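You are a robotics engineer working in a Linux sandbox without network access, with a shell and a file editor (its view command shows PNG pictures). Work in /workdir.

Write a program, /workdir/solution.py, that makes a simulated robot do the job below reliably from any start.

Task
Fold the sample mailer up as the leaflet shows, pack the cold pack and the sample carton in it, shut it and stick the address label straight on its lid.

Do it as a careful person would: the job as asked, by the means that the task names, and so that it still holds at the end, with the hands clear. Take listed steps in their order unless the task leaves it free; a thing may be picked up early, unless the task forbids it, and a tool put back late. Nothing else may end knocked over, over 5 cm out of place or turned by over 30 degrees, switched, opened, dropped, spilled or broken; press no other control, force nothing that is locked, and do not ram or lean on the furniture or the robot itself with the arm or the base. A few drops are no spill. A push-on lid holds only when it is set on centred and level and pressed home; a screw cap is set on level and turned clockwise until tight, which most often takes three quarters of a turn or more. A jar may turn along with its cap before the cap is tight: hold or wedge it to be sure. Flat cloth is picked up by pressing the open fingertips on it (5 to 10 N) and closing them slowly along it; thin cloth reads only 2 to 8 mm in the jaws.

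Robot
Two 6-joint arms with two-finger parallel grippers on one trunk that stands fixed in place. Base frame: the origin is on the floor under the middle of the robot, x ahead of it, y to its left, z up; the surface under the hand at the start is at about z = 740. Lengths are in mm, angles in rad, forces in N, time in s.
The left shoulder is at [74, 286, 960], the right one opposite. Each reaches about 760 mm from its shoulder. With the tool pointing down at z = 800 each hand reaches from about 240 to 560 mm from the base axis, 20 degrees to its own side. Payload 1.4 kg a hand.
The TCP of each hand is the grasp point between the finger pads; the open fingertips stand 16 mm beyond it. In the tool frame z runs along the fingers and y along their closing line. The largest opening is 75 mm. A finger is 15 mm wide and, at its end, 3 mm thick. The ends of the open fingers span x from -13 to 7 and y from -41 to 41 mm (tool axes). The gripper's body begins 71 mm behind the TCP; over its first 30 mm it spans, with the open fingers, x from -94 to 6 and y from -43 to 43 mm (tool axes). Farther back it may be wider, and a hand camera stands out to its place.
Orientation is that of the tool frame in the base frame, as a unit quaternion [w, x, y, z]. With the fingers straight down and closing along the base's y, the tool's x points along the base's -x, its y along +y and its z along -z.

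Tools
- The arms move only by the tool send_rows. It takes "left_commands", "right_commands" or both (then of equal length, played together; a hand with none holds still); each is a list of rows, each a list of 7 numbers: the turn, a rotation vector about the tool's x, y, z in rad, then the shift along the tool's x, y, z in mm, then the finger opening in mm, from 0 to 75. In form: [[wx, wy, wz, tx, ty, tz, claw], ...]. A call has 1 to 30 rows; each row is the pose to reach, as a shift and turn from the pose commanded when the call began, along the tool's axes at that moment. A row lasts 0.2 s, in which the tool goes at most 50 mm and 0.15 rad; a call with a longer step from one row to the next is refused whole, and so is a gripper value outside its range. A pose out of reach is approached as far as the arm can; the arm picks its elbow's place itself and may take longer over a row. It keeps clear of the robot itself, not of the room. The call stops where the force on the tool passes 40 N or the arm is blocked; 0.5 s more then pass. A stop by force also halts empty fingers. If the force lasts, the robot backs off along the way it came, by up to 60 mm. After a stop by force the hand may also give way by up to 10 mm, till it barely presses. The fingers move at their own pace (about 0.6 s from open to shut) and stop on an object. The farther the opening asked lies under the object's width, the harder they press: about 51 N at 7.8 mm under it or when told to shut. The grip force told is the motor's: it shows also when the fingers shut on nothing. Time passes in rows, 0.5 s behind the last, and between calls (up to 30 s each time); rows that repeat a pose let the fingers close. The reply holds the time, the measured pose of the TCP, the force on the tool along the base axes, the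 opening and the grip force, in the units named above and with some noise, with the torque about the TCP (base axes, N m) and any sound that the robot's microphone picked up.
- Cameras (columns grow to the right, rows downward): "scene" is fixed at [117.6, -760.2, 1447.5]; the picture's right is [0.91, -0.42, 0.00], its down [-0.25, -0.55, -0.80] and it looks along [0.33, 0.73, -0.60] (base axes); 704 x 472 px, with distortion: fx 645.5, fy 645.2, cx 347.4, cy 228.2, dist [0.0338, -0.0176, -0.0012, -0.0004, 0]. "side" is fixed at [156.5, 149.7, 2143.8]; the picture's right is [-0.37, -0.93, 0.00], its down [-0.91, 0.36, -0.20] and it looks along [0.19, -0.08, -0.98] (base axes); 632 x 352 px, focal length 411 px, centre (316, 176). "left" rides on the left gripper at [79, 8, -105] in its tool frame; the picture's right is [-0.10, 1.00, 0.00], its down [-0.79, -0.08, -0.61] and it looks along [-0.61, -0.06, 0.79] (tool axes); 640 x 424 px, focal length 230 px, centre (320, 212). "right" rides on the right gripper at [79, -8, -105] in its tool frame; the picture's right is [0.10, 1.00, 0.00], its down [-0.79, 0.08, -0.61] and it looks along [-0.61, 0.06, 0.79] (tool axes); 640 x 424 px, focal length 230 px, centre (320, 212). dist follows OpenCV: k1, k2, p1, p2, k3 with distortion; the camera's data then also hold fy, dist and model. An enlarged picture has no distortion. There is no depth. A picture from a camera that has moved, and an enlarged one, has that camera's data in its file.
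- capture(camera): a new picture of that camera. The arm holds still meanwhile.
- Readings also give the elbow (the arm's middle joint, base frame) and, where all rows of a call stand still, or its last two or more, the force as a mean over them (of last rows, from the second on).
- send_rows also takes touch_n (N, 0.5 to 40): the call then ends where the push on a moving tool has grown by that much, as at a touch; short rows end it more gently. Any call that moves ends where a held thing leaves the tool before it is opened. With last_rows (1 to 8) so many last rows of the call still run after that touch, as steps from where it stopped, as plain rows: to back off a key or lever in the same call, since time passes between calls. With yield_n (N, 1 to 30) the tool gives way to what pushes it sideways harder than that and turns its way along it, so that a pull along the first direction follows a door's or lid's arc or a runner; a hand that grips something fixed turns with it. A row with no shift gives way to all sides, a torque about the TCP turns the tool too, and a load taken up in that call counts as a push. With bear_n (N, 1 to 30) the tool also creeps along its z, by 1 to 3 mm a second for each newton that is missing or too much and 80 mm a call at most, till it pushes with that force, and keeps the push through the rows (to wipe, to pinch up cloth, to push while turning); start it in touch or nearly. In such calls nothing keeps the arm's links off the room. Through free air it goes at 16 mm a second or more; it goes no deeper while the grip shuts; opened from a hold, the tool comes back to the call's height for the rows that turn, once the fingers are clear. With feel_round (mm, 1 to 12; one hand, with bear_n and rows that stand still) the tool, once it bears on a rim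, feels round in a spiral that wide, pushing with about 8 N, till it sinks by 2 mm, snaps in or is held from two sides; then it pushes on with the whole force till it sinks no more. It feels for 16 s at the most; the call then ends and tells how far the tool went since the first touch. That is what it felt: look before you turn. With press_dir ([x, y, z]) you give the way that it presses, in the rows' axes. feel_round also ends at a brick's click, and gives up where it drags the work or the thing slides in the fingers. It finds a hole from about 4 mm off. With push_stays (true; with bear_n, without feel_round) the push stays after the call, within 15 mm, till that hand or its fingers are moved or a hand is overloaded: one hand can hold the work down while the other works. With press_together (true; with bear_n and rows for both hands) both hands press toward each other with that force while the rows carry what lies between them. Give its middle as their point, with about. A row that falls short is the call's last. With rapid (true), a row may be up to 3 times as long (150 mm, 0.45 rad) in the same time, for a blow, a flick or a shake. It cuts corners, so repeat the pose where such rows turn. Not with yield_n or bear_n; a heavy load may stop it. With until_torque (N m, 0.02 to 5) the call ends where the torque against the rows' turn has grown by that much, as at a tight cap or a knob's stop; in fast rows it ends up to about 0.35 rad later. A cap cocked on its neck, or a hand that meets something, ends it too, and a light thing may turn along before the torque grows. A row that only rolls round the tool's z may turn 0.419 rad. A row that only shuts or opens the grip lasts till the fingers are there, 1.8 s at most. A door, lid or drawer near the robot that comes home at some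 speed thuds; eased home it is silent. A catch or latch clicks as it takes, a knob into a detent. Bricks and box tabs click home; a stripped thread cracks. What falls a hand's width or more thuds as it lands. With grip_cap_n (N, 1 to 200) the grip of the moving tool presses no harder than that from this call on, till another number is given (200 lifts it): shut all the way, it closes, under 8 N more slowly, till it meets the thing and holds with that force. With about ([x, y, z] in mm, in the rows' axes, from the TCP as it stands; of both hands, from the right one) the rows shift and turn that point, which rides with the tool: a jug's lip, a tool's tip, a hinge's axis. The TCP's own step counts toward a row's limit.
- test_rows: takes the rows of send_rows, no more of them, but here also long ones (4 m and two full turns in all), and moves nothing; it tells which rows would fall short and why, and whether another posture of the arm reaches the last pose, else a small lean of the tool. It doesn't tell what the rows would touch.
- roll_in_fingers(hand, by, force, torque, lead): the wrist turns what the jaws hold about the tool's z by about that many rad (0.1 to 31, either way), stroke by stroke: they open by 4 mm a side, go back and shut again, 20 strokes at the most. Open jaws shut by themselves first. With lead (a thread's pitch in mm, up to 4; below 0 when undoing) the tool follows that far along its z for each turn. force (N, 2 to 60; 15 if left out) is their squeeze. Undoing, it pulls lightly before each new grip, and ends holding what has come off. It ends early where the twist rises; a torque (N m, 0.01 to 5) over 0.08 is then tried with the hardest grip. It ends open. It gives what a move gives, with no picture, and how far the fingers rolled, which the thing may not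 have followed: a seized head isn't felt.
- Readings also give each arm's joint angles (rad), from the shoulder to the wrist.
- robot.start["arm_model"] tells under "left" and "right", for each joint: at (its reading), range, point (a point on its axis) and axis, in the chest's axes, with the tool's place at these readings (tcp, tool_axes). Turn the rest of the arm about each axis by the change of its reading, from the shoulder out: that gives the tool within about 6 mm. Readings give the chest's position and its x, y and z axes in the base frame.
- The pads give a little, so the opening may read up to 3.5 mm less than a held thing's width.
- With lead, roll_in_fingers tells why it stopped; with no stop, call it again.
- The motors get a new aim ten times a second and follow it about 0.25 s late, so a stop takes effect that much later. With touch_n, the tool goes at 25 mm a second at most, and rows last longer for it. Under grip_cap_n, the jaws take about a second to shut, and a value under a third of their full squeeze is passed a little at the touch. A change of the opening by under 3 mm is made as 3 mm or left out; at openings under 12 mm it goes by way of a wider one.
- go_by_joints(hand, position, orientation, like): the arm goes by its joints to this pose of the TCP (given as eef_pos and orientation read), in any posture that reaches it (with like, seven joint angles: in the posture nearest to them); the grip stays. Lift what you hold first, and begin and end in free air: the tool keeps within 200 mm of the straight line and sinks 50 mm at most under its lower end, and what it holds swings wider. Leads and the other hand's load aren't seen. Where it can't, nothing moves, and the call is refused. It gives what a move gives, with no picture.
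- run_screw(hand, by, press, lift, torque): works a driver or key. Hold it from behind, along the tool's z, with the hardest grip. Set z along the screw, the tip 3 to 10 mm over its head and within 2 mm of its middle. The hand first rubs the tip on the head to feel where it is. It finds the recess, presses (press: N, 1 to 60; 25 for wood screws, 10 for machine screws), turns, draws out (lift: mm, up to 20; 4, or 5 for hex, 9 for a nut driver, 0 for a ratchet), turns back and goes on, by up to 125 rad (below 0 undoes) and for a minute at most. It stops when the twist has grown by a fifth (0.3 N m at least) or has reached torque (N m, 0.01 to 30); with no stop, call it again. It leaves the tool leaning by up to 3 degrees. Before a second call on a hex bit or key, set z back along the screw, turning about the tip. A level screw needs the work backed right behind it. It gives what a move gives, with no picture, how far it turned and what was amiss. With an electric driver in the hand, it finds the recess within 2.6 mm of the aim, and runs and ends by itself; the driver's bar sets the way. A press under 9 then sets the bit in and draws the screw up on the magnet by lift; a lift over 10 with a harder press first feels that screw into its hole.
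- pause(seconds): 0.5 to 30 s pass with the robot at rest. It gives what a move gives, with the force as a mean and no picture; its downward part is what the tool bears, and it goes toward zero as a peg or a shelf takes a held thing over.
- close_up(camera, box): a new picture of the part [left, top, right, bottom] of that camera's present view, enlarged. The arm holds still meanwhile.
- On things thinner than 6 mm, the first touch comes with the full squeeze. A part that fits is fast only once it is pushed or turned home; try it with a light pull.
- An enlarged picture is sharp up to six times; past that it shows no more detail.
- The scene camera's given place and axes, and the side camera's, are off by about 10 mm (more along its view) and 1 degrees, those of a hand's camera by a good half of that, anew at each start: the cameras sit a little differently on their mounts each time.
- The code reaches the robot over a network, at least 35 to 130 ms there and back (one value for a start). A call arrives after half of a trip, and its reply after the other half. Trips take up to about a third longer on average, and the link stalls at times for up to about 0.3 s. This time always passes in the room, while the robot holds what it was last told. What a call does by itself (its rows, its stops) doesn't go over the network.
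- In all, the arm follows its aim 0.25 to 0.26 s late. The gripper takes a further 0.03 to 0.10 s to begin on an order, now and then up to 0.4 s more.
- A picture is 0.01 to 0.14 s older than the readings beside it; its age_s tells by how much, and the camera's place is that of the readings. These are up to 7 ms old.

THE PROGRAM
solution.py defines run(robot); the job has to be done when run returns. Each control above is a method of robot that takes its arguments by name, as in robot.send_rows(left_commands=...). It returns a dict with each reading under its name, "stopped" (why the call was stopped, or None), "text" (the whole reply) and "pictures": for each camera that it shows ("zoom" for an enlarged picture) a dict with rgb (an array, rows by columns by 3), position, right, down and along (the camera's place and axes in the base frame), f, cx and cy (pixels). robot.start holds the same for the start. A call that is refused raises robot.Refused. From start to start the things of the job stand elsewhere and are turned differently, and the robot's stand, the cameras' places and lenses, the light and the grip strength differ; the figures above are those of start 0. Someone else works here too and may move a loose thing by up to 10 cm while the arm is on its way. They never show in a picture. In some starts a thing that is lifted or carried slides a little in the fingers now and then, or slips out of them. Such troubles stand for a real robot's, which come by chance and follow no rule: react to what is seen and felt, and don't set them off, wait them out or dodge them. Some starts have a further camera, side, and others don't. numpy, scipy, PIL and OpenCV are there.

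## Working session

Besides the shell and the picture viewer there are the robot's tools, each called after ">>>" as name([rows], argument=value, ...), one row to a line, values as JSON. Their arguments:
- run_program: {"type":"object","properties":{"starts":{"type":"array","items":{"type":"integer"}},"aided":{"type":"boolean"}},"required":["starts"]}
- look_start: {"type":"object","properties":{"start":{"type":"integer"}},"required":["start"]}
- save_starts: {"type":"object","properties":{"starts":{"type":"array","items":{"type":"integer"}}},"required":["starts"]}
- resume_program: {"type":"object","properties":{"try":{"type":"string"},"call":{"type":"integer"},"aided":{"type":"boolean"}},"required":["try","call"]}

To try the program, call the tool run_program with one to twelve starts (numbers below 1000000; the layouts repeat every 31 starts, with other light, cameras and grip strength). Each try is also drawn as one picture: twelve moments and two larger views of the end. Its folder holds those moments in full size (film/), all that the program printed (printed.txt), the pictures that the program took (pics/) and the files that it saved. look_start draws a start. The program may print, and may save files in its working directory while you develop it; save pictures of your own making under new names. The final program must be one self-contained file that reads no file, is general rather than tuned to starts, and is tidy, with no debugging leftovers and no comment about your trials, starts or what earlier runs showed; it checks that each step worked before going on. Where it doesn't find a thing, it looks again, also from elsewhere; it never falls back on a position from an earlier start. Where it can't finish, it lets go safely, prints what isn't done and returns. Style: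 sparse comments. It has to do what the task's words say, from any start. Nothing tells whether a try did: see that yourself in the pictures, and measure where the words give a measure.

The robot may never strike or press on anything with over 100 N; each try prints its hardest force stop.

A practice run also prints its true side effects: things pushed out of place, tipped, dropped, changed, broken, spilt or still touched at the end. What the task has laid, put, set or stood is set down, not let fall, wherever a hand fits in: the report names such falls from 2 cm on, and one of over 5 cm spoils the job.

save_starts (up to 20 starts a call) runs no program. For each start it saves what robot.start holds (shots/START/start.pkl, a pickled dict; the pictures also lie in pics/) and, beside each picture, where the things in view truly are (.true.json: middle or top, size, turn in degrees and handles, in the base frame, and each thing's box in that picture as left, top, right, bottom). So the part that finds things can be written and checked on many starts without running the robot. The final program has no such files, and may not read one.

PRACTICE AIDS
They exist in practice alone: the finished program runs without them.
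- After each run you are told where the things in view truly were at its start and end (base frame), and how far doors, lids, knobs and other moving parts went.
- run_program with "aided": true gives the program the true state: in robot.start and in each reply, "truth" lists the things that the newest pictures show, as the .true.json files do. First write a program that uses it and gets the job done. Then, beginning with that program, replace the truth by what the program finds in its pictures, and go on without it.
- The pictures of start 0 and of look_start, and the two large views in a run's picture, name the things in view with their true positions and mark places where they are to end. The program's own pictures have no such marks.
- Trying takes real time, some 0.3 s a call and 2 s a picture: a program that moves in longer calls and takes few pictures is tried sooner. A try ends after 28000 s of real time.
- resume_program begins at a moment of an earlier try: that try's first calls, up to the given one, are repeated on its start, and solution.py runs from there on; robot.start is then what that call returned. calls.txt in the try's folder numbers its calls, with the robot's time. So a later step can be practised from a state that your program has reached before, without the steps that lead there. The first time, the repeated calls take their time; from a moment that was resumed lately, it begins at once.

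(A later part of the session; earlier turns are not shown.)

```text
truly, at the start (base frame, mm): sample mailer middle [344.0, 135.0, 741.0], turned -82.0 degrees; cold pack middle [612.0, 365.0, 749.0], turned -84.0 degrees; sample mailer inside top [348.0, 135.0, 743.0], turned -82.0 degrees; sample carton middle [564.0, 526.0, 749.0], turned -21.0 degrees; address label middle [425.0, -259.0, 816.0], turned -57.0 degrees; sample mailer right front ear middle [273.0, 12.0, 741.0], turned to -0.0 degrees (shut 90.0, open 0.0); sample mailer left inner wall middle [317.0, 322.0, 741.0], turned to 0.0 degrees (shut 90.0, open 0.0); sample mailer left wall top middle [322.0, 288.0, 741.0], turned to 0.0 degrees (shut 90.0, open 0.0); sample mailer right outer wall middle [362.0, 16.0, 741.0], turned to -0.0 degrees (shut 90.0, open 0.0); sample mailer right wall top middle [367.0, -18.0, 741.0], turned to 0.0 degrees (shut 90.0, open 0.0); sample mailer left outer wall middle [327.0, 254.0, 741.0], turned to -0.0 degrees (shut 90.0, open 0.0); sample mailer right inner wall middle [372.0, -52.0, 741.0], turned to 0.0 degrees (shut 90.0, open 0.0); sample mailer front wall middle [255.0, 122.0, 741.0], turned to 0.0 degrees (shut 90.0, open 0.0); sample mailer left back ear middle [416.0, 258.0, 741.0], turned to 0.0 degrees (shut 90.0, open 0.0); sample mailer left front ear middle [240.0, 232.0, 741.0], turned to -0.0 degrees (shut 90.0, open 0.0); sample mailer right back ear middle [449.0, 38.0, 741.0], turned to 0.0 degrees (shut 90.0, open 0.0)
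truly, at the end (base frame, mm): sample mailer middle [397.0, 150.0, 741.0], turned -73.0 degrees; cold pack middle [408.0, 116.0, 752.0], turned 15.0 degrees; sample mailer inside top [401.0, 151.0, 743.0], turned -73.0 degrees; sample carton middle [394.0, 178.0, 752.0], turned 16.0 degrees; address label middle [399.0, 129.0, 804.0], turned -72.0 degrees; sample mailer left wall top middle [373.0, 232.0, 805.0], turned to 89.0 degrees (shut 90.0, open 0.0); sample mailer left front ear middle [341.0, 222.0, 772.0], turned to 89.5 degrees (shut 90.0, open 0.0); sample mailer left outer wall middle [372.0, 235.0, 773.0], turned to 89.6 degrees (shut 90.0, open 0.0); sample mailer left inner wall middle [374.0, 228.0, 774.0], turned to 90.3 degrees (shut 90.0, open 0.0); sample mailer left lid wing middle [377.0, 219.0, 779.0], turned to 103.1 degrees (shut 90.0, open 0.0); sample mailer left back ear middle [404.0, 241.0, 771.0], turned to 89.5 degrees (shut 90.0, open 0.0); label feeder middle [477.0, -226.0, 777.0], turned -57.0 degrees; sample mailer lid middle [398.0, 150.0, 802.0], turned to 91.2 degrees (shut 90.0, open 0.0); sample mailer front wall middle [340.0, 133.0, 773.0], turned to 89.3 degrees (shut 90.0, open 0.0); sample mailer tuck flap middle [343.0, 134.0, 772.0], turned to 88.4 degrees (shut 90.0, open 0.0); sample mailer back wall middle [453.0, 167.0, 773.0], turned to 91.1 degrees (shut 90.0, open 0.0)
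truly, parts that move: sample mailer right front ear turns from 90 (shut) to 0 (open) degrees: -0 at the start, -0 to 172 on the way, 89.5 at the end; sample mailer left inner wall turns from 90 (shut) to 0 (open) degrees: 0 at the start, 0 to 110.4 on the way, 90.3 at the end; sample mailer left wall top turns from 90 (shut) to 0 (open) degrees: 0 at the start, 0 to 90.3 on the way, 89 at the end; sample mailer right outer wall turns from 90 (shut) to 0 (open) degrees: -0 at the start, -1.2 to 90.4 on the way, 89.6 at the end; sample mailer right wall top turns from 90 (shut) to 0 (open) degrees: 0 at the start, -0.2 to 99.5 on the way, 90.2 at the end; sample mailer left outer wall turns from 90 (shut) to 0 (open) degrees: -0 at the start, -6.7 to 90.6 on the way, 89.6 at the end; sample mailer right inner wall turns from 90 (shut) to 0 (open) degrees: 0 at the start, -0.1 to 107.3 on the way, 89.2 at the end; sample mailer front wall turns from 90 (shut) to 0 (open) degrees: 0 at the start, 0 to 90.5 on the way, 89.3 at the end

start 101: the program ran to its end; ended at 1344 s after 705 calls; force stops 0; side effects: none; picture: runs/108_start101/film.png
truly, at the start (base frame, mm): sample mailer middle [451.0, 19.0, 741.0], turned -155.0 degrees; cold pack middle [334.0, 244.0, 749.0], turned -38.0 degrees; sample mailer inside top [452.0, 16.0, 743.0], turned -155.0 degrees; sample carton middle [373.0, 404.0, 749.0], turned -22.0 degrees; address label middle [413.0, -388.0, 816.0], turned -55.0 degrees; sample mailer right wall top middle [311.0, -47.0, 741.0], turned to 0.0 degrees (shut 90.0, open 0.0); sample mailer right inner wall middle [280.0, -62.0, 741.0], turned to 0.0 degrees (shut 90.0, open 0.0); sample mailer right outer wall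 middle [342.0, -32.0, 741.0], turned to -0.0 degrees (shut 90.0, open 0.0); sample mailer right back ear middle [388.0, -109.0, 741.0], turned to 0.0 degrees (shut 90.0, open 0.0); sample mailer right front ear middle [312.0, 52.0, 741.0], turned to -0.0 degrees (shut 90.0, open 0.0); sample mailer right lid wing middle [437.0, -186.0, 741.0], turned to 0.0 degrees (shut 90.0, open 0.0); sample mailer back wall middle [489.0, -63.0, 741.0], turned to -0.0 degrees (shut 90.0, open 0.0); sample mailer front wall middle [412.0, 101.0, 741.0], turned to 0.0 degrees (shut 90.0, open 0.0); sample mailer lid middle [527.0, -143.0, 741.0], turned to -0.0 degrees (shut 90.0, open 0.0); sample mailer left front ear middle [513.0, 148.0, 741.0], turned to -0.0 degrees (shut 90.0, open 0.0); sample mailer left back ear middle [589.0, -14.0, 741.0], turned to 0.0 degrees (shut 90.0, open 0.0)
truly, at the end (base frame, mm): sample mailer middle [387.0, 101.0, 741.0], turned -77.0 degrees; cold pack middle [393.0, 63.0, 752.0], turned 10.0 degrees; sample mailer inside top [391.0, 102.0, 743.0], turned -77.0 degrees; sample carton middle [385.0, 129.0, 752.0], turned 12.0 degrees; address label middle [390.0, 83.0, 804.0], turned -76.0 degrees; label feeder middle [463.0, -353.0, 777.0], turned -55.0 degrees; sample mailer left wall top middle [368.0, 184.0, 805.0], turned to 89.0 degrees (shut 90.0, open 0.0); sample mailer left front ear middle [336.0, 177.0, 772.0], turned to 89.5 degrees (shut 90.0, open 0.0); sample mailer left outer wall middle [367.0, 188.0, 773.0], turned to 89.6 degrees (shut 90.0, open 0.0); sample mailer left inner wall middle [369.0, 181.0, 774.0], turned to 90.3 degrees (shut 90.0, open 0.0); sample mailer left back ear middle [399.0, 192.0, 771.0],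 turned to 89.5 degrees (shut 90.0, open 0.0); sample mailer left lid wing middle [372.0, 171.0, 779.0], turned to 103.1 degrees (shut 90.0, open 0.0); sample mailer lid middle [388.0, 101.0, 802.0], turned to 91.2 degrees (shut 90.0, open 0.0); sample mailer front wall middle [330.0, 88.0, 773.0], turned to 89.3 degrees (shut 90.0, open 0.0); sample mailer tuck flap middle [332.0, 89.0, 772.0], turned to 88.4 degrees (shut 90.0, open 0.0)
truly, parts that move: sample mailer right wall top turns from 90 (shut) to 0 (open) degrees: 0 at the start, -0.3 to 99.4 on the way, 89.1 at the end; sample mailer right inner wall turns from 90 (shut) to 0 (open) degrees: 0 at the start, 0 to 110.4 on the way, 90.2 at the end; sample mailer right outer wall turns from 90 (shut) to 0 (open) degrees: -0 at the start, -0 to 90.5 on the way, 89.6 at the end; sample mailer right back ear turns from 90 (shut) to 0 (open) degrees: 0 at the start, -27.9 to 172 on the way, 89.5 at the end; sample mailer right front ear turns from 90 (shut) to 0 (open) degrees: -0 at the start, -0 to 172 on the way, 89.6 at the end; sample mailer right lid wing turns from 90 (shut) to 0 (open) degrees: 0 at the start, 0 to 149.2 on the way, 89.1 at the end; sample mailer back wall turns from 90 (shut) to 0 (open) degrees: -0 at the start, -2.9 to 148.2 on the way, 91.1 at the end; sample mailer front wall turns from 90 (shut) to 0 (open) degrees: 0 at the start, 0 to 91.2 on the way, 89.3 at the end

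start 102: the program ran to its end; ended at 1434 s after 740 calls; force stops 0; side effects: none; picture: runs/108_start102/film.png
truly, at the start (base frame, mm): sample mailer middle [426.0, 170.0, 741.0], turned 2.0 degrees; cold pack middle [593.0, 321.0, 749.0], turned 45.0 degrees; sample mailer inside top [426.0, 174.0, 743.0], turned 2.0 degrees; sample carton middle [473.0, 583.0, 749.0], turned 51.0 degrees; address label middle [582.0, -142.0, 816.0], turned -130.0 degrees; sample mailer left front ear middle [319.0, 76.0, 741.0], turned to -0.0 degrees (shut 90.0, open 0.0); sample mailer left back ear middle [311.0, 254.0, 741.0], turned to 0.0 degrees (shut 90.0, open 0.0); sample mailer left lid wing middle [318.0, 346.0, 741.0], turned to 0.0 degrees (shut 90.0, open 0.0); sample mailer left wall top middle [271.0, 164.0, 741.0], turned to -0.0 degrees (shut 90.0, open 0.0); sample mailer front wall middle [430.0, 80.0, 741.0], turned to 0.0 degrees (shut 90.0, open 0.0); sample mailer left inner wall middle [237.0, 162.0, 741.0], turned to -0.0 degrees (shut 90.0, open 0.0); sample mailer left outer wall middle [306.0, 165.0, 741.0], turned to -0.0 degrees (shut 90.0, open 0.0); sample mailer back wall middle [422.0, 261.0, 741.0], turned to -0.0 degrees (shut 90.0, open 0.0); sample mailer lid middle [419.0, 349.0, 741.0], turned to -0.0 degrees (shut 90.0, open 0.0); sample mailer tuck flap middle [415.0, 434.0, 741.0], turned to -0.0 degrees (shut 90.0, open 0.0); sample mailer right front ear middle [541.0, 86.0, 741.0], turned to -0.0 degrees (shut 90.0, open 0.0)
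truly, at the end (base frame, mm): sample mailer middle [403.0, 67.0, 741.0], turned -90.0 degrees; cold pack middle [406.0, 29.0, 752.0], turned -2.0 degrees; sample mailer inside top [407.0, 67.0, 743.0], turned -90.0 degrees; sample carton middle [409.0, 95.0, 752.0], turned -1.0 degrees; address label middle [401.0, 46.0, 804.0], turned -86.0 degrees; sample mailer left wall top middle [403.0, 152.0, 805.0], turned to 89.5 degrees (shut 90.0, open 0.0); sample mailer left front ear middle [370.0, 152.0, 772.0], turned to 89.5 degrees (shut 90.0, open 0.0); sample mailer left outer wall middle [403.0, 155.0, 773.0], turned to 89.6 degrees (shut 90.0, open 0.0); sample mailer left inner wall middle [403.0, 148.0, 774.0], turned to 89.9 degrees (shut 90.0, open 0.0); sample mailer left lid wing middle [404.0, 139.0, 779.0], turned to 103.1 degrees (shut 90.0, open 0.0); sample mailer left back ear middle [435.0, 152.0, 771.0], turned to 89.5 degrees (shut 90.0, open 0.0)
truly, parts that move: sample mailer left front ear turns from 90 (shut) to 0 (open) degrees: -0 at the start, -0 to 172 on the way, 89.5 at the end; sample mailer left back ear turns from 90 (shut) to 0 (open) degrees: 0 at the start, -30.8 to 172 on the way, 89.5 at the end; sample mailer left lid wing turns from 90 (shut) to 0 (open) degrees: 0 at the start, 0 to 172 on the way, 103.1 at the end; sample mailer left wall top turns from 90 (shut) to 0 (open) degrees: -0 at the start, -0 to 96.2 on the way, 89.5 at the end; sample mailer front wall turns from 90 (shut) to 0 (open) degrees: 0 at the start, 0 to 90.8 on the way, 89.6 at the end; sample mailer left inner wall turns from 90 (shut) to 0 (open) degrees: -0 at the start, -0 to 111.5 on the way, 89.9 at the end; sample mailer left outer wall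 turns from 90 (shut) to 0 (open) degrees: -0 at the start, -5.2 to 90.7 on the way, 89.6 at the end; sample mailer back wall turns from 90 (shut) to 0 (open) degrees: -0 at the start, -0.3 to 148.8 on the way, 90.8 at the end

start 104: the program ran to its end; ended at 1494 s after 762 calls; force stops 0; side effects: none; picture: runs/108_start104/film.png
truly, at the start (base frame, mm): sample mailer middle [424.0, 235.0, 741.0], turned 174.0 degrees; cold pack middle [436.0, 531.0, 749.0], turned 106.0 degrees; sample mailer inside top [423.0, 231.0, 743.0], turned 174.0 degrees; sample carton middle [310.0, 416.0, 749.0], turned 20.0 degrees; address label middle [531.0, -206.0, 816.0], turned -60.0 degrees; sample mailer right lid wing middle [306.0, 66.0, 741.0], turned to 0.0 degrees (shut 90.0, open 0.0); sample mailer right front ear middle [322.0, 335.0, 741.0], turned to -0.0 degrees (shut 90.0, open 0.0); sample mailer right back ear middle [304.0, 157.0, 741.0], turned to 0.0 degrees (shut 90.0, open 0.0); sample mailer lid middle [406.0, 57.0, 741.0], turned to -0.0 degrees (shut 90.0, open 0.0); sample mailer front wall middle [432.0, 325.0, 741.0], turned to 0.0 degrees (shut 90.0, open 0.0); sample mailer tuck flap middle [398.0, -28.0, 741.0], turned to -0.0 degrees (shut 90.0, open 0.0); sample mailer back wall middle [415.0, 145.0, 741.0], turned to -0.0 degrees (shut 90.0, open 0.0); sample mailer right outer wall middle [304.0, 247.0, 741.0], turned to -0.0 degrees (shut 90.0, open 0.0); sample mailer right wall top middle [270.0, 250.0, 741.0], turned to -0.0 degrees (shut 90.0, open 0.0); sample mailer right inner wall middle [235.0, 254.0, 741.0], turned to -0.0 degrees (shut 90.0, open 0.0); sample mailer left lid wing middle [506.0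, 46.0, 741.0], turned to 0.0 degrees (shut 90.0, open 0.0)
truly, at the end (base frame, mm): sample mailer middle [372.0, 103.0, 741.0], turned -89.0 degrees; cold pack middle [373.0, 66.0, 752.0], turned 0.0 degrees; sample mailer inside top [376.0, 103.0, 743.0], turned -89.0 degrees; sample carton middle [375.0, 132.0, 752.0], turned 1.0 degrees; address label middle [373.0, 90.0, 804.0], turned -89.0 degrees; sample mailer left wall top middle [371.0, 188.0, 805.0], turned to 87.9 degrees (shut 90.0, open 0.0); sample mailer left front ear middle [338.0, 187.0, 772.0], turned to 89.5 degrees (shut 90.0, open 0.0); sample mailer left outer wall middle [371.0, 192.0, 773.0], turned to 89.6 degrees (shut 90.0, open 0.0); sample mailer left inner wall middle [371.0, 184.0, 774.0], turned to 91.4 degrees (shut 90.0, open 0.0); sample mailer left lid wing middle [372.0, 175.0, 779.0], turned to 103.2 degrees (shut 90.0, open 0.0); sample mailer left back ear middle [403.0, 189.0, 771.0], turned to 89.5 degrees (shut 90.0, open 0.0); sample mailer front wall middle [313.0, 102.0, 773.0], turned to 89.4 degrees (shut 90.0, open 0.0); sample mailer tuck flap middle [316.0, 102.0, 772.0], turned to 88.2 degrees (shut 90.0, open 0.0); sample mailer lid middle [373.0, 103.0, 802.0], turned to 91.4 degrees (shut 90.0, open 0.0)
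truly, parts that move: sample mailer right lid wing turns from 90 (shut) to 0 (open) degrees: 0 at the start, 0 to 148.7 on the way, 89.1 at the end; sample mailer right front ear turns from 90 (shut) to 0 (open) degrees: -0 at the start, -0 to 172 on the way, 89.5 at the end; sample mailer right back ear turns from 90 (shut) to 0 (open) degrees: 0 at the start, -30.5 to 172 on the way, 89.5 at the end; sample mailer lid turns from 90 (shut) to 0 (open) degrees: -0 at the start, -4 to 91.4 on the way, 91.4 at the end; sample mailer front wall turns from 90 (shut) to 0 (open) degrees: 0 at the start, 0 to 90.9 on the way, 89.4 at the end; sample mailer tuck flap turns from 90 (shut) to 0 (open) degrees: -0 at the start, -0 to 132.3 on the way, 88.2 at the end; sample mailer back wall turns from 90 (shut) to 0 (open) degrees: -0 at the start, -2.7 to 148.7 on the way, 90.9 at the end; sample mailer right outer wall turns from 90 (shut) to 0 (open) degrees: -0 at the start, -0 to 90.5 on the way, 89.6 at the end

start 105: the program ran to its end; ended at 1429 s after 718 calls; force stops 0; side effects: none; picture: runs/108_start105/film.png
truly, at the start (base frame, mm): sample mailer middle [411.0, 109.0, 741.0], turned -119.0 degrees; cold pack middle [664.0, 233.0, 749.0], turned -61.0 degrees; sample mailer inside top [415.0, 107.0, 743.0], turned -119.0 degrees; sample carton middle [510.0, 472.0, 749.0], turned 47.0 degrees; address label middle [513.0, -202.0, 816.0], turned -122.0 degrees; sample mailer right inner wall middle [318.0, -56.0, 741.0], turned to 0.0 degrees (shut 90.0, open 0.0); sample mailer right wall top middle [335.0, -26.0, 741.0], turned to 0.0 degrees (shut 90.0, open 0.0); sample mailer left front ear middle [388.0, 250.0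, 741.0], turned to -0.0 degrees (shut 90.0, open 0.0); sample mailer right outer wall middle [352.0, 5.0, 741.0], turned to -0.0 degrees (shut 90.0, open 0.0); sample mailer right front ear middle [279.0, 56.0, 741.0], turned to -0.0 degrees (shut 90.0, open 0.0); sample mailer front wall middle [333.0, 153.0, 741.0], turned to 0.0 degrees (shut 90.0, open 0.0); sample mailer right back ear middle [434.0, -32.0, 741.0], turned to 0.0 degrees (shut 90.0, open 0.0); sample mailer left outer wall middle [470.0, 214.0, 741.0], turned to -0.0 degrees (shut 90.0, open 0.0); sample mailer left wall top middle [487.0, 244.0, 741.0], turned to 0.0 degrees (shut 90.0, open 0.0); sample mailer left inner wall middle [504.0, 274.0, 741.0], turned to 0.0 degrees (shut 90.0, open 0.0); sample mailer back wall middle [490.0, 64.0, 741.0], turned to -0.0 degrees (shut 90.0, open 0.0)
truly, at the end (base frame, mm): sample mailer middle [416.0, 154.0, 741.0], turned -80.0 degrees; cold pack middle [424.0, 116.0, 752.0], turned 8.0 degrees; sample mailer inside top [420.0, 155.0, 743.0], turned -80.0 degrees; sample carton middle [413.0, 185.0, 752.0], turned 10.0 degrees; address label middle [416.0, 143.0, 804.0], turned -79.0 degrees; sample mailer left wall top middle [401.0, 238.0, 805.0], turned to 89.4 degrees (shut 90.0, open 0.0); sample mailer left front ear middle [369.0, 232.0, 772.0], turned to 89.5 degrees (shut 90.0, open 0.0); sample mailer left outer wall middle [401.0, 241.0, 773.0], turned to 89.6 degrees (shut 90.0, open 0.0); sample mailer left inner wall middle [402.0, 234.0, 774.0], turned to 90.0 degrees (shut 90.0, open 0.0); sample mailer left lid wing middle [404.0, 225.0, 779.0], turned to 103.1 degrees (shut 90.0, open 0.0); sample mailer left back ear middle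 [433.0, 244.0, 771.0], turned to 89.5 degrees (shut 90.0, open 0.0); sample mailer front wall middle [358.0, 144.0, 773.0], turned to 89.6 degrees (shut 90.0, open 0.0); sample mailer tuck flap middle [361.0, 145.0, 772.0], turned to 88.1 degrees (shut 90.0, open 0.0); sample mailer lid middle [417.0, 154.0, 802.0], turned to 91.5 degrees (shut 90.0, open 0.0); sample mailer back wall middle [474.0, 164.0, 773.0], turned to 90.8 degrees (shut 90.0, open 0.0)
truly, parts that move: sample mailer right inner wall turns from 90 (shut) to 0 (open) degrees: 0 at the start, 0 to 110.1 on the way, 90.1 at the end; sample mailer right wall top turns from 90 (shut) to 0 (open) degrees: 0 at the start, -0.3 to 99.8 on the way, 89.3 at the end; sample mailer left front ear turns from 90 (shut) to 0 (open) degrees: -0 at the start, -0 to 172 on the way, 89.5 at the end; sample mailer right outer wall turns from 90 (shut) to 0 (open) degrees: -0 at the start, -0 to 90.4 on the way, 89.6 at the end; sample mailer right front ear turns from 90 (shut) to 0 (open) degrees: -0 at the start, -0 to 172 on the way, 89.5 at the end; sample mailer front wall turns from 90 (shut) to 0 (open) degrees: 0 at the start, 0 to 91 on the way, 89.6 at the end; sample mailer right back ear turns from 90 (shut) to 0 (open) degrees: 0 at the start, -34.9 to 172 on the way, 89.5 at the end; sample mailer left outer wall turns from 90 (shut) to 0 (open) degrees: -0 at the start, -5.8 to 90.7 on the way, 89.6 at the end

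start 106: the program ran to its end; ended at 1413 s after 751 calls; force stops 0; side effects: none; picture: runs/108_start106/film.png
truly, at the start (base frame, mm): sample mailer middle [442.0, 144.0, 741.0], turned -107.0 degrees; cold pack middle [609.0, 322.0, 749.0], turned -132.0 degrees; sample mailer inside top [446.0, 142.0, 743.0], turned -107.0 degrees; sample carton middle [422.0, 481.0, 749.0], turned 92.0 degrees; address label middle [547.0, -182.0, 816.0], turned -103.0 degrees; sample mailer left front ear middle [390.0, 276.0, 741.0], turned to -0.0 degrees (shut 90.0, open 0.0); sample mailer right front ear middle [324.0, 64.0, 741.0], turned to -0.0 degrees (shut 90.0, open 0.0); sample mailer right inner wall middle [386.0, -37.0, 741.0], turned to 0.0 degrees (shut 90.0, open 0.0); sample mailer right wall top middle [396.0, -4.0, 741.0], turned to 0.0 degrees (shut 90.0, open 0.0); sample mailer right outer wall middle [407.0, 29.0, 741.0], turned to -0.0 degrees (shut 90.0, open 0.0); sample mailer left wall top middle [489.0, 291.0, 741.0], turned to 0.0 degrees (shut 90.0, open 0.0); sample mailer left inner wall middle [499.0, 324.0, 741.0], turned to 0.0 degrees (shut 90.0, open 0.0); sample mailer left outer wall middle [478.0, 258.0, 741.0], turned to -0.0 degrees (shut 90.0, open 0.0); sample mailer front wall middle [356.0, 171.0, 741.0], turned to 0.0 degrees (shut 90.0, open 0.0); sample mailer right back ear middle [494.0, 11.0, 741.0], turned to 0.0 degrees (shut 90.0, open 0.0); sample mailer left back ear middle [561.0, 223.0, 741.0], turned to 0.0 degrees (shut 90.0, open 0.0)
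truly, at the end (base frame, mm): sample mailer middle [436.0, 135.0, 741.0], turned -87.0 degrees; cold pack middle [438.0, 94.0, 752.0], turned -179.0 degrees; sample mailer inside top [440.0, 135.0, 743.0], turned -87.0 degrees; sample carton middle [433.0, 164.0, 752.0], turned 3.0 degrees; address label middle [441.0, 118.0, 804.0], turned -87.0 degrees; sample mailer left front ear middle [399.0, 218.0, 772.0], turned to 89.5 degrees (shut 90.0, open 0.0); sample mailer left wall top middle [432.0, 220.0, 805.0], turned to 89.3 degrees (shut 90.0, open 0.0); sample mailer left outer wall middle [432.0, 223.0, 773.0], turned to 89.6 degrees (shut 90.0, open 0.0); sample mailer left inner wall middle [433.0, 216.0, 774.0], turned to 90.1 degrees (shut 90.0, open 0.0); sample mailer left lid wing middle [434.0, 206.0, 779.0], turned to 103.1 degrees (shut 90.0, open 0.0); sample mailer left back ear middle [465.0, 221.0, 771.0], turned to 89.5 degrees (shut 90.0, open 0.0); sample mailer front wall middle [377.0, 132.0, 773.0], turned to 89.4 degrees (shut 90.0, open 0.0); sample mailer tuck flap middle [380.0, 132.0, 772.0], turned to 88.2 degrees (shut 90.0, open 0.0); sample mailer lid middle [437.0, 135.0, 802.0], turned to 91.4 degrees (shut 90.0, open 0.0)
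truly, parts that move: sample mailer left front ear turns from 90 (shut) to 0 (open) degrees: -0 at the start, -0 to 172 on the way, 89.5 at the end; sample mailer right front ear turns from 90 (shut) to 0 (open) degrees: -0 at the start, -0 to 172 on the way, 89.6 at the end; sample mailer right inner wall turns from 90 (shut) to 0 (open) degrees: 0 at the start, 0 to 108.2 on the way, 87.2 at the end; sample mailer right wall top turns from 90 (shut) to 0 (open) degrees: 0 at the start, -0.3 to 99.4 on the way, 92.1 at the end; sample mailer right outer wall turns from 90 (shut) to 0 (open) degrees: -0 at the start, -0 to 90.5 on the way, 89.6 at the end; sample mailer left wall top turns from 90 (shut) to 0 (open) degrees: 0 at the start, 0 to 93 on the way, 89.3 at the end; sample mailer left inner wall turns from 90 (shut) to 0 (open) degrees: 0 at the start, 0 to 110.6 on the way, 90.1 at the end; sample mailer left outer wall turns from 90 (shut) to 0 (open) degrees: -0 at the start, -5.5 to 90.7 on the way, 89.6 at the end

start 113: the program ran to its end; ended at 1329 s after 695 calls; force stops 0; side effects: none; picture: runs/108_start113/film.png
truly, at the start (base frame, mm): sample mailer middle [343.0, 57.0, 741.0], turned -73.0 degrees; cold pack middle [351.0, 457.0, 749.0], turned -21.0 degrees; sample mailer inside top [347.0, 58.0, 743.0], turned -73.0 degrees; sample carton middle [505.0, 362.0, 749.0], turned -180.0 degrees; address label middle [302.0, -342.0, 816.0], turned -54.0 degrees; sample mailer front wall middle [257.0, 30.0, 741.0], turned to 0.0 degrees (shut 90.0, open 0.0); sample mailer right front ear middle [291.0, -76.0, 741.0], turned to -0.0 degrees (shut 90.0, open 0.0); sample mailer right outer wall middle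 [379.0, -58.0, 741.0], turned to -0.0 degrees (shut 90.0, open 0.0); sample mailer right wall top middle [389.0, -91.0, 741.0], turned to 0.0 degrees (shut 90.0, open 0.0); sample mailer left inner wall middle [287.0, 237.0, 741.0], turned to 0.0 degrees (shut 90.0, open 0.0); sample mailer left front ear middle [225.0, 136.0, 741.0], turned to -0.0 degrees (shut 90.0, open 0.0); sample mailer left wall top middle [297.0, 205.0, 741.0], turned to 0.0 degrees (shut 90.0, open 0.0); sample mailer right inner wall middle [399.0, -124.0, 741.0], turned to 0.0 degrees (shut 90.0, open 0.0); sample mailer left outer wall middle [308.0, 171.0, 741.0], turned to -0.0 degrees (shut 90.0, open 0.0); sample mailer left back ear middle [395.0, 189.0, 741.0], turned to 0.0 degrees (shut 90.0, open 0.0); sample mailer back wall middle [430.0, 84.0, 741.0], turned to -0.0 degrees (shut 90.0, open 0.0)
truly, at the end (base frame, mm): sample mailer middle [402.0, 118.0, 741.0], turned -69.0 degrees; cold pack middle [418.0, 86.0, 752.0], turned 20.0 degrees; sample mailer inside top [406.0, 120.0, 743.0], turned -69.0 degrees; sample carton middle [398.0, 149.0, 752.0], turned -159.0 degrees; address label middle [403.0, 103.0, 804.0], turned -65.0 degrees; label feeder middle [352.0, -306.0, 777.0], turned -54.0 degrees; sample mailer left wall top middle [371.0, 198.0, 805.0], turned to 88.6 degrees (shut 90.0, open 0.0); sample mailer left outer wall middle [370.0, 201.0, 773.0], turned to 89.6 degrees (shut 90.0, open 0.0); sample mailer left front ear middle [340.0, 186.0, 772.0], turned to 89.5 degrees (shut 90.0, open 0.0); sample mailer left inner wall middle [372.0, 194.0, 774.0], turned to 90.7 degrees (shut 90.0, open 0.0); sample mailer left back ear middle [401.0, 209.0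, 771.0], turned to 89.5 degrees (shut 90.0, open 0.0); sample mailer left lid wing middle [377.0, 185.0, 779.0], turned to 103.1 degrees (shut 90.0, open 0.0); sample mailer lid middle [402.0, 119.0, 802.0], turned to 91.4 degrees (shut 90.0, open 0.0); sample mailer front wall middle [347.0, 97.0, 773.0], turned to 89.5 degrees (shut 90.0, open 0.0); sample mailer tuck flap middle [349.0, 98.0, 772.0], turned to 88.1 degrees (shut 90.0, open 0.0); sample mailer back wall middle [456.0, 140.0, 773.0], turned to 90.9 degrees (shut 90.0, open 0.0)
truly, parts that move: sample mailer front wall turns from 90 (shut) to 0 (open) degrees: 0 at the start, 0 to 90.2 on the way, 89.5 at the end; sample mailer right front ear turns from 90 (shut) to 0 (open) degrees: -0 at the start, -0 to 172 on the way, 89.5 at the end; sample mailer right outer wall turns from 90 (shut) to 0 (open) degrees: -0 at the start, -0 to 90.5 on the way, 89.6 at the end; sample mailer right wall top turns from 90 (shut) to 0 (open) degrees: 0 at the start, -0.3 to 99.3 on the way, 90.4 at the end; sample mailer left inner wall turns from 90 (shut) to 0 (open) degrees: 0 at the start, 0 to 111.2 on the way, 90.7 at the end; sample mailer left front ear turns from 90 (shut) to 0 (open) degrees: -0 at the start, -0 to 172 on the way, 89.5 at the end; sample mailer left wall top turns from 90 (shut) to 0 (open) degrees: 0 at the start, 0 to 91.5 on the way, 88.6 at the end; sample mailer right inner wall turns from 90 (shut) to 0 (open) degrees: 0 at the start, 0 to 112.1 on the way, 89 at the end

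start 115: the program ran to its end; ended at 1249 s after 635 calls; force stops 0; side effects: none; picture: runs/108_start115/film.png
truly, at the start (base frame, mm): sample mailer middle [338.0, 105.0, 741.0], turned -105.0 degrees; cold pack middle [499.0, 401.0, 749.0], turned 138.0 degrees; sample mailer inside top [342.0, 104.0, 743.0], turned -105.0 degrees; sample carton middle [540.0, 264.0, 749.0], turned 9.0 degrees; address label middle [528.0, -309.0, 816.0], turned -102.0 degrees; sample mailer right outer wall middle [308.0, -11.0, 741.0], turned to -0.0 degrees (shut 90.0, open 0.0); sample mailer right wall top middle [299.0, -45.0, 741.0], turned to 0.0 degrees (shut 90.0, open 0.0); sample mailer right front ear middle [224.0, 20.0, 741.0], turned to -0.0 degrees (shut 90.0, open 0.0); sample mailer right inner wall middle [290.0, -78.0, 741.0], turned to 0.0 degrees (shut 90.0, open 0.0); sample mailer right back ear middle [396.0, -25.0, 741.0], turned to 0.0 degrees (shut 90.0, open 0.0); sample mailer front wall middle [251.0, 128.0, 741.0], turned to 0.0 degrees (shut 90.0, open 0.0); sample mailer back wall middle [426.0, 82.0, 741.0], turned to -0.0 degrees (shut 90.0, open 0.0); sample mailer right lid wing middle [487.0, -37.0, 741.0], turned to 0.0 degrees (shut 90.0, open 0.0); sample mailer left front ear middle [280.0, 235.0, 741.0], turned to -0.0 degrees (shut 90.0, open 0.0); sample mailer left outer wall middle [368.0, 221.0, 741.0], turned to -0.0 degrees (shut 90.0, open 0.0); sample mailer lid middle [512.0, 60.0, 741.0], turned to -0.0 degrees (shut 90.0, open 0.0)
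truly, at the end (base frame, mm): sample mailer middle [382.0, 78.0, 741.0], turned -78.0 degrees; cold pack middle [394.0, 40.0, 752.0], turned -170.0 degrees; sample mailer inside top [386.0, 79.0, 743.0], turned -78.0 degrees; sample carton middle [381.0, 110.0, 752.0], turned 12.0 degrees; address label middle [386.0, 60.0, 804.0], turned -77.0 degrees; sample mailer left wall top middle [364.0, 161.0, 805.0], turned to 89.2 degrees (shut 90.0, open 0.0); sample mailer left front ear middle [331.0, 154.0, 772.0], turned to 89.5 degrees (shut 90.0, open 0.0); sample mailer left outer wall middle [363.0, 164.0, 773.0], turned to 89.6 degrees (shut 90.0, open 0.0); sample mailer left inner wall middle [364.0, 157.0, 774.0], turned to 90.1 degrees (shut 90.0, open 0.0); sample mailer left back ear middle [395.0, 168.0, 771.0], turned to 89.5 degrees (shut 90.0, open 0.0); sample mailer left lid wing middle [367.0, 148.0, 779.0], turned to 103.2 degrees (shut 90.0, open 0.0); label feeder middle [588.0, -321.0, 777.0], turned -102.0 degrees; sample mailer lid middle [382.0, 78.0, 802.0], turned to 91.2 degrees (shut 90.0, open 0.0)
truly, parts that move: sample mailer right outer wall turns from 90 (shut) to 0 (open) degrees: -0 at the start, -0 to 90.5 on the way, 89.6 at the end; sample mailer right wall top turns from 90 (shut) to 0 (open) degrees: 0 at the start, -0.3 to 99.5 on the way, 91.2 at the end; sample mailer right front ear turns from 90 (shut) to 0 (open) degrees: -0 at the start, -0 to 172 on the way, 89.5 at the end; sample mailer right inner wall turns from 90 (shut) to 0 (open) degrees: 0 at the start, 0 to 108.5 on the way, 88.1 at the end; sample mailer right back ear turns from 90 (shut) to 0 (open) degrees: 0 at the start, -34.2 to 172 on the way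, 89.5 at the end; sample mailer front wall turns from 90 (shut) to 0 (open) degrees: 0 at the start, 0 to 91 on the way, 89.3 at the end; sample mailer back wall turns from 90 (shut) to 0 (open) degrees: -0 at the start, -5.5 to 149.5 on the way, 91.1 at the end; sample mailer right lid wing turns from 90 (shut) to 0 (open) degrees: 0 at the start, 0 to 151.8 on the way, 89 at the end

start 119: the program ran to its end; ended at 1464 s after 797 calls; force stops 0; side effects: none; picture: runs/108_start119/film.png
truly, at the start (base frame, mm): sample mailer middle [532.0, -32.0, 741.0], turned 120.0 degrees; cold pack middle [549.0, 439.0, 749.0], turned -114.0 degrees; sample mailer inside top [528.0, -34.0, 743.0], turned 120.0 degrees; sample carton middle [567.0, 227.0, 749.0], turned -65.0 degrees; address label middle [448.0, -380.0, 816.0], turned -95.0 degrees; sample mailer lid middle [377.0, -122.0, 741.0], turned to -0.0 degrees (shut 90.0, open 0.0); sample mailer right lid wing middle [326.0, -36.0, 741.0], turned to 0.0 degrees (shut 90.0, open 0.0); sample mailer tuck flap middle [303.0, -165.0, 741.0], turned to -0.0 degrees (shut 90.0, open 0.0); sample mailer back wall middle [453.0, -78.0, 741.0], turned to -0.0 degrees (shut 90.0, open 0.0); sample mailer right back ear middle [399.0, 19.0, 741.0], turned to 0.0 degrees (shut 90.0, open 0.0); sample mailer left lid wing middle [427.0, -209.0, 741.0], turned to 0.0 degrees (shut 90.0, open 0.0); sample mailer left back ear middle [511.0, -173.0, 741.0], turned to 0.0 degrees (shut 90.0, open 0.0); sample mailer right outer wall middle [471.0, 72.0, 741.0], turned to -0.0 degrees (shut 90.0, open 0.0); sample mailer right wall top middle [454.0, 102.0, 741.0], turned to 0.0 degrees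 (shut 90.0, open 0.0); sample mailer right inner wall middle [436.0, 131.0, 741.0], turned to 0.0 degrees (shut 90.0, open 0.0); sample mailer left outer wall middle [592.0, -136.0, 741.0], turned to -0.0 degrees (shut 90.0, open 0.0)
truly, at the end (base frame, mm): sample mailer middle [439.0, 100.0, 741.0], turned -75.0 degrees; cold pack middle [450.0, 65.0, 752.0], turned -165.0 degrees; sample mailer inside top [443.0, 101.0, 743.0], turned -75.0 degrees; sample carton middle [430.0, 131.0, 752.0], turned 15.0 degrees; address label middle [443.0, 93.0, 804.0], turned -74.0 degrees; label feeder middle [509.0, -385.0, 777.0], turned -95.0 degrees; sample mailer left wall top middle [418.0, 183.0, 805.0], turned to 89.3 degrees (shut 90.0, open 0.0); sample mailer left front ear middle [386.0, 174.0, 772.0], turned to 89.5 degrees (shut 90.0, open 0.0); sample mailer left outer wall middle [417.0, 186.0, 773.0], turned to 89.6 degrees (shut 90.0, open 0.0); sample mailer left inner wall middle [419.0, 179.0, 774.0], turned to 90.0 degrees (shut 90.0, open 0.0); sample mailer left lid wing middle [422.0, 170.0, 779.0], turned to 103.2 degrees (shut 90.0, open 0.0); sample mailer left back ear middle [449.0, 191.0, 771.0], turned to 89.5 degrees (shut 90.0, open 0.0)
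truly, parts that move: sample mailer lid turns from 90 (shut) to 0 (open) degrees: -0 at the start, -5.1 to 91.5 on the way, 91.5 at the end; sample mailer right lid wing turns from 90 (shut) to 0 (open) degrees: 0 at the start, -0.3 to 144.9 on the way, 89.1 at the end; sample mailer tuck flap turns from 90 (shut) to 0 (open) degrees: -0 at the start, -0 to 134.7 on the way, 88.1 at the end; sample mailer back wall turns from 90 (shut) to 0 (open) degrees: -0 at the start, -1.6 to 150.8 on the way, 90.8 at the end; sample mailer right back ear turns from 90 (shut) to 0 (open) degrees: 0 at the start, -39.6 to 172 on the way, 89.5 at the end; sample mailer left lid wing turns from 90 (shut) to 0 (open) degrees: 0 at the start, 0 to 172 on the way, 103.2 at the end; sample mailer left back ear turns from 90 (shut) to 0 (open) degrees: 0 at the start, -37.2 to 172 on the way, 89.5 at the end; sample mailer right outer wall turns from 90 (shut) to 0 (open) degrees: -0 at the start, -0.5 to 90.5 on the way, 89.6 at the end
```

```bash
cd /workdir; for d in runs/108_*; do echo "$d: [$(cat $d/printed.txt 2>/dev/null | head -5)]"; done; ls runs/108_start93 runs/108_start93/film
```

```text
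runs/108_start100: []
runs/108_start101: []
runs/108_start102: []
runs/108_start104: []
runs/108_start105: []
runs/108_start106: []
runs/108_start113: []
runs/108_start115: []
runs/108_start119: []
runs/108_start93: []
runs/108_start95: []
runs/108_start97: []
runs/108_start93:
calls.txt
film
film.png
pics
printed.txt
solution.py

runs/108_start93/film:
00_0s.png
01_50s.png
02_86s.png
03_133s.png
04_195s.png
05_275s.png
06_437s.png
07_640s.png
08_836s.png
09_979s.png
10_1147s.png
11_1323s.png
```

View /workdir/runs/108_start113/film.png

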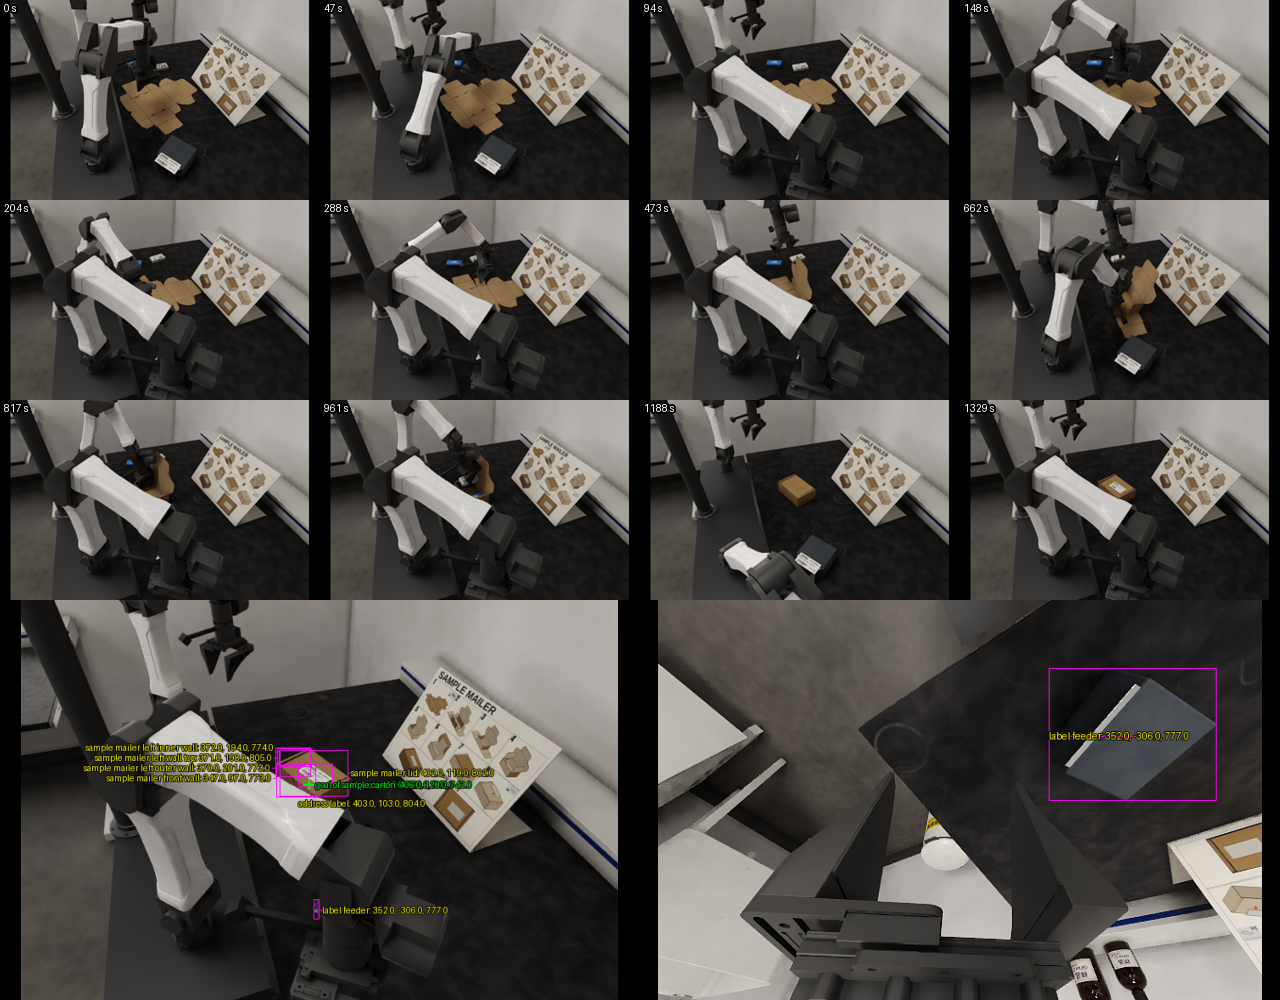

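```bash
cd /workdir; ls runs/108_start113/pics | tail -12; cat dev/mont.py; f=""; for s in 93 95 97 100 101 102 104 105 106 113 115 119; do f="$f $(ls runs/108_start$s/pics/*.png runs/108_start$s/pics/*.jpg 2>/dev/null | sort | tail -1)"; done; echo $f; python dev/mont.py tmp/m1.png 3 0.8 1.0 $f
```

```text
720_zoom.json
720_zoom.png
745_zoom.json
745_zoom.png
746_zoom.json
746_zoom.png
747_zoom.json
747_zoom.png
748_zoom.json
748_zoom.png
749_zoom.json
749_zoom.png
import sys,cv2,numpy as np
# mont.py out cols scale gamma files...
out,cols,sc,g=sys.argv[1],int(sys.argv[2]),float(sys.argv[3]),float(sys.argv[4])
ims=[]
for f in sys.argv[5:]:
    im=cv2.imread(f); im=(255*(im/255.)**g).astype(np.uint8)
    im=cv2.resize(im,None,fx=sc,fy=sc,interpolation=cv2.INTER_AREA if sc<1 else cv2.INTER_CUBIC)
    cv2.putText(im,f.split('/')[-1][:-4],(4,14),0,0.5,(0,255,255),1);ims.append(im)
H=max(i.shape[0] for i in ims);W=max(i.shape[1] for i in ims)
rows=(len(ims)+cols-1)//cols
M=np.zeros((H*rows,W*cols,3),np.uint8)
for k,i in enumerate(ims): M[k//cols*H:k//cols*H+i.shape[0],k%cols*W:k%cols*W+i.shape[1]]=i
cv2.imwrite(out,M)
runs/108_start93/pics/746_zoom.png runs/108_start95/pics/719_zoom.png runs/108_start97/pics/760_zoom.png runs/108_start100/pics/761_zoom.png runs/108_start101/pics/759_zoom.png runs/108_start102/pics/796_zoom.png runs/108_start104/pics/818_zoom.png runs/108_start105/pics/774_zoom.png runs/108_start106/pics/807_zoom.png runs/108_start113/pics/749_zoom.png runs/108_start115/pics/686_zoom.png runs/108_start119/pics/852_zoom.png
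```

View /workdir/tmp/m1.png

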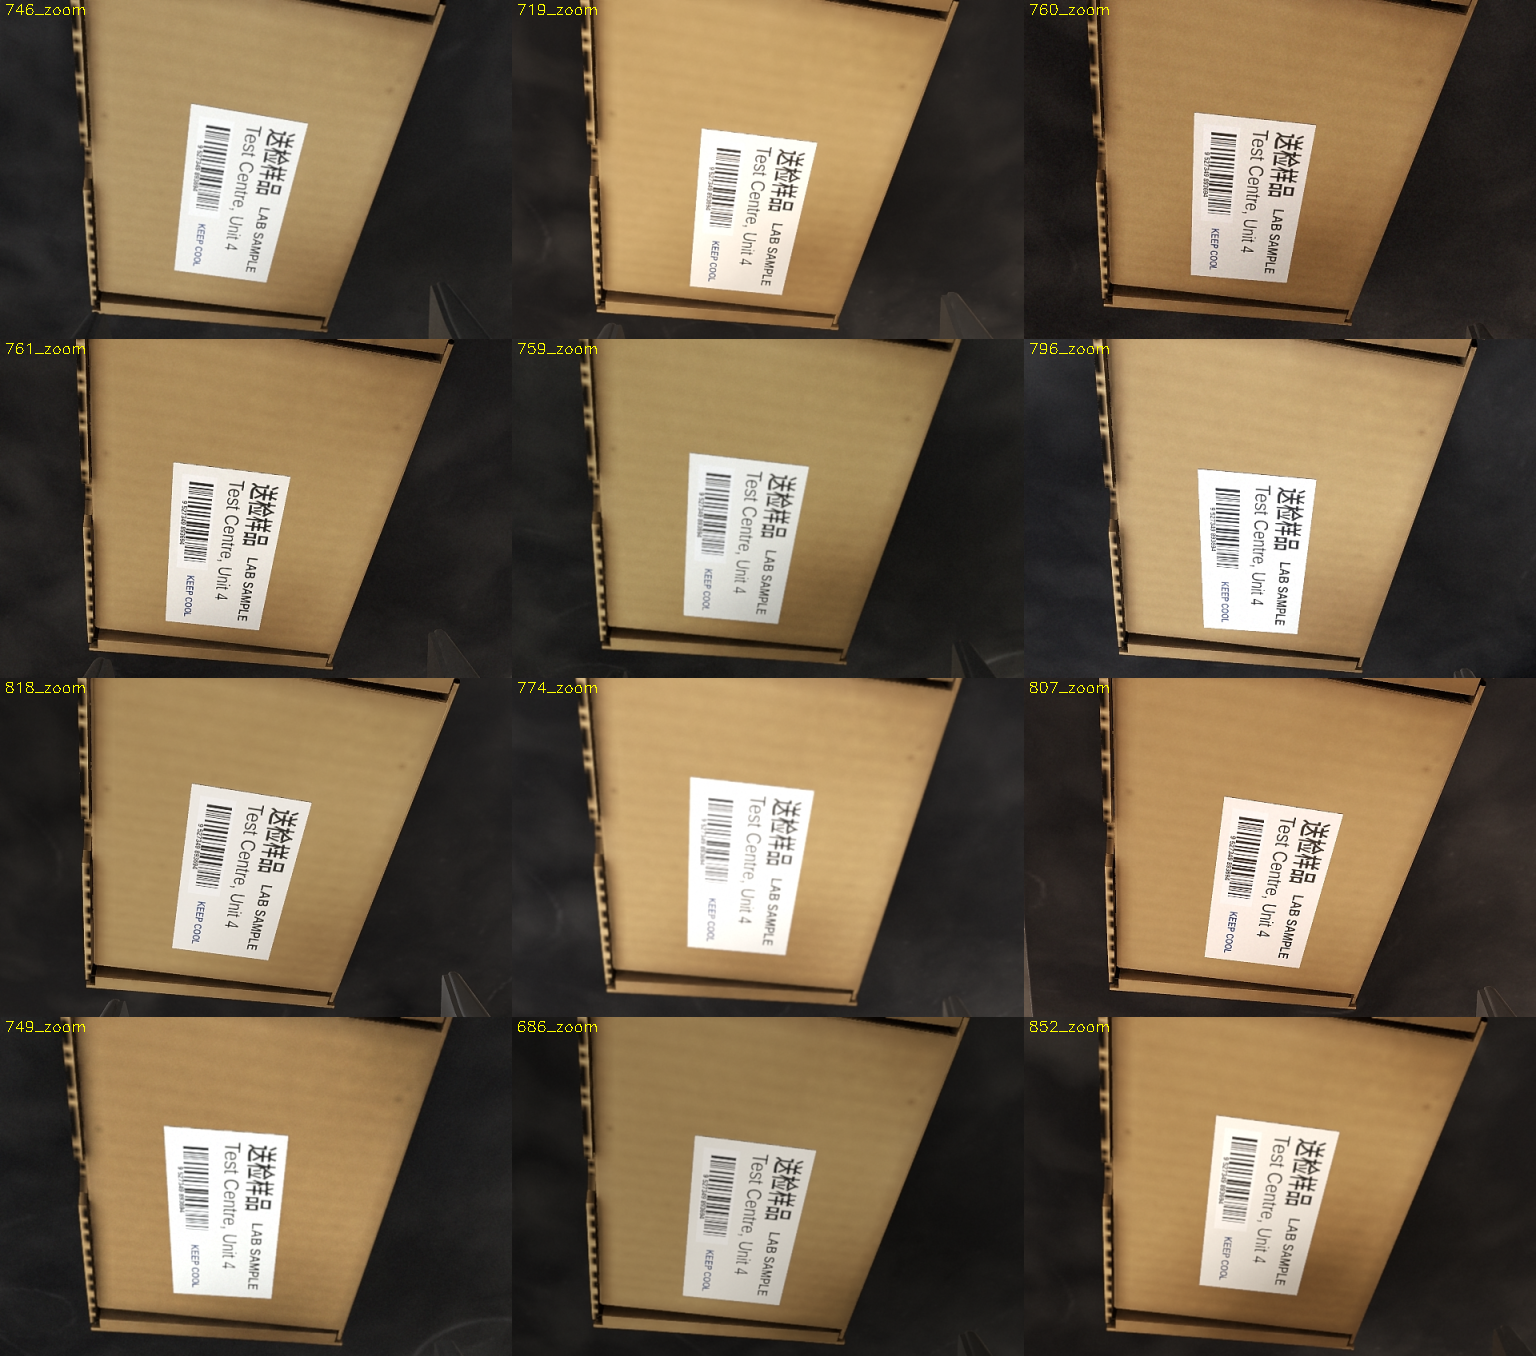

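```bash
cd /workdir; ls runs/108_start113/pics/*.png | tail -22; tail -60 runs/108_start113/calls.txt | cut -c1-160 | tail -30; python dev/mont.py tmp/m1.png 3 0.8 0.8 $(ls runs/108_start113/pics/*.png | tail -12)
```

```text
runs/108_start113/pics/664_zoom.png
runs/108_start113/pics/665_zoom.png
runs/108_start113/pics/666_zoom.png
runs/108_start113/pics/671_zoom.png
runs/108_start113/pics/672_zoom.png
runs/108_start113/pics/673_zoom.png
runs/108_start113/pics/674_zoom.png
runs/108_start113/pics/677_right.png
runs/108_start113/pics/693_zoom.png
runs/108_start113/pics/694_zoom.png
runs/108_start113/pics/695_zoom.png
runs/108_start113/pics/696_zoom.png
runs/108_start113/pics/698_zoom.png
runs/108_start113/pics/717_zoom.png
runs/108_start113/pics/718_zoom.png
runs/108_start113/pics/719_zoom.png
runs/108_start113/pics/720_zoom.png
runs/108_start113/pics/745_zoom.png
runs/108_start113/pics/746_zoom.png
runs/108_start113/pics/747_zoom.png
runs/108_start113/pics/748_zoom.png
runs/108_start113/pics/749_zoom.png
666 1274.9 s send_rows
667 1275.8 s send_rows
668 1276.8 s send_rows
669 1279.8 s send_rows
670 1281.5 s send_rows
671 1282.6 s send_rows
672 1284.1 s send_rows
673 1285.1 s send_rows
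674 1286.2 s send_rows
675 1289.2 s send_rows
676 1291.0 s send_rows
677 1292.0 s send_rows
678 1293.6 s send_rows
679 1294.5 s send_rows
680 1297.5 s send_rows
681 1299.3 s send_rows
682 1300.5 s send_rows
683 1302.1 s send_rows
684 1305.0 s send_rows
685 1306.8 s send_rows
686 1310.5 s send_rows
687 1316.6 s send_rows
688 1316.7 s close_up
689 1316.7 s close_up
690 1316.8 s close_up
691 1316.8 s close_up
692 1317.2 s close_up
693 1321.7 s send_rows
694 1327.7 s send_rows
695 1328.7 s send_rows
```

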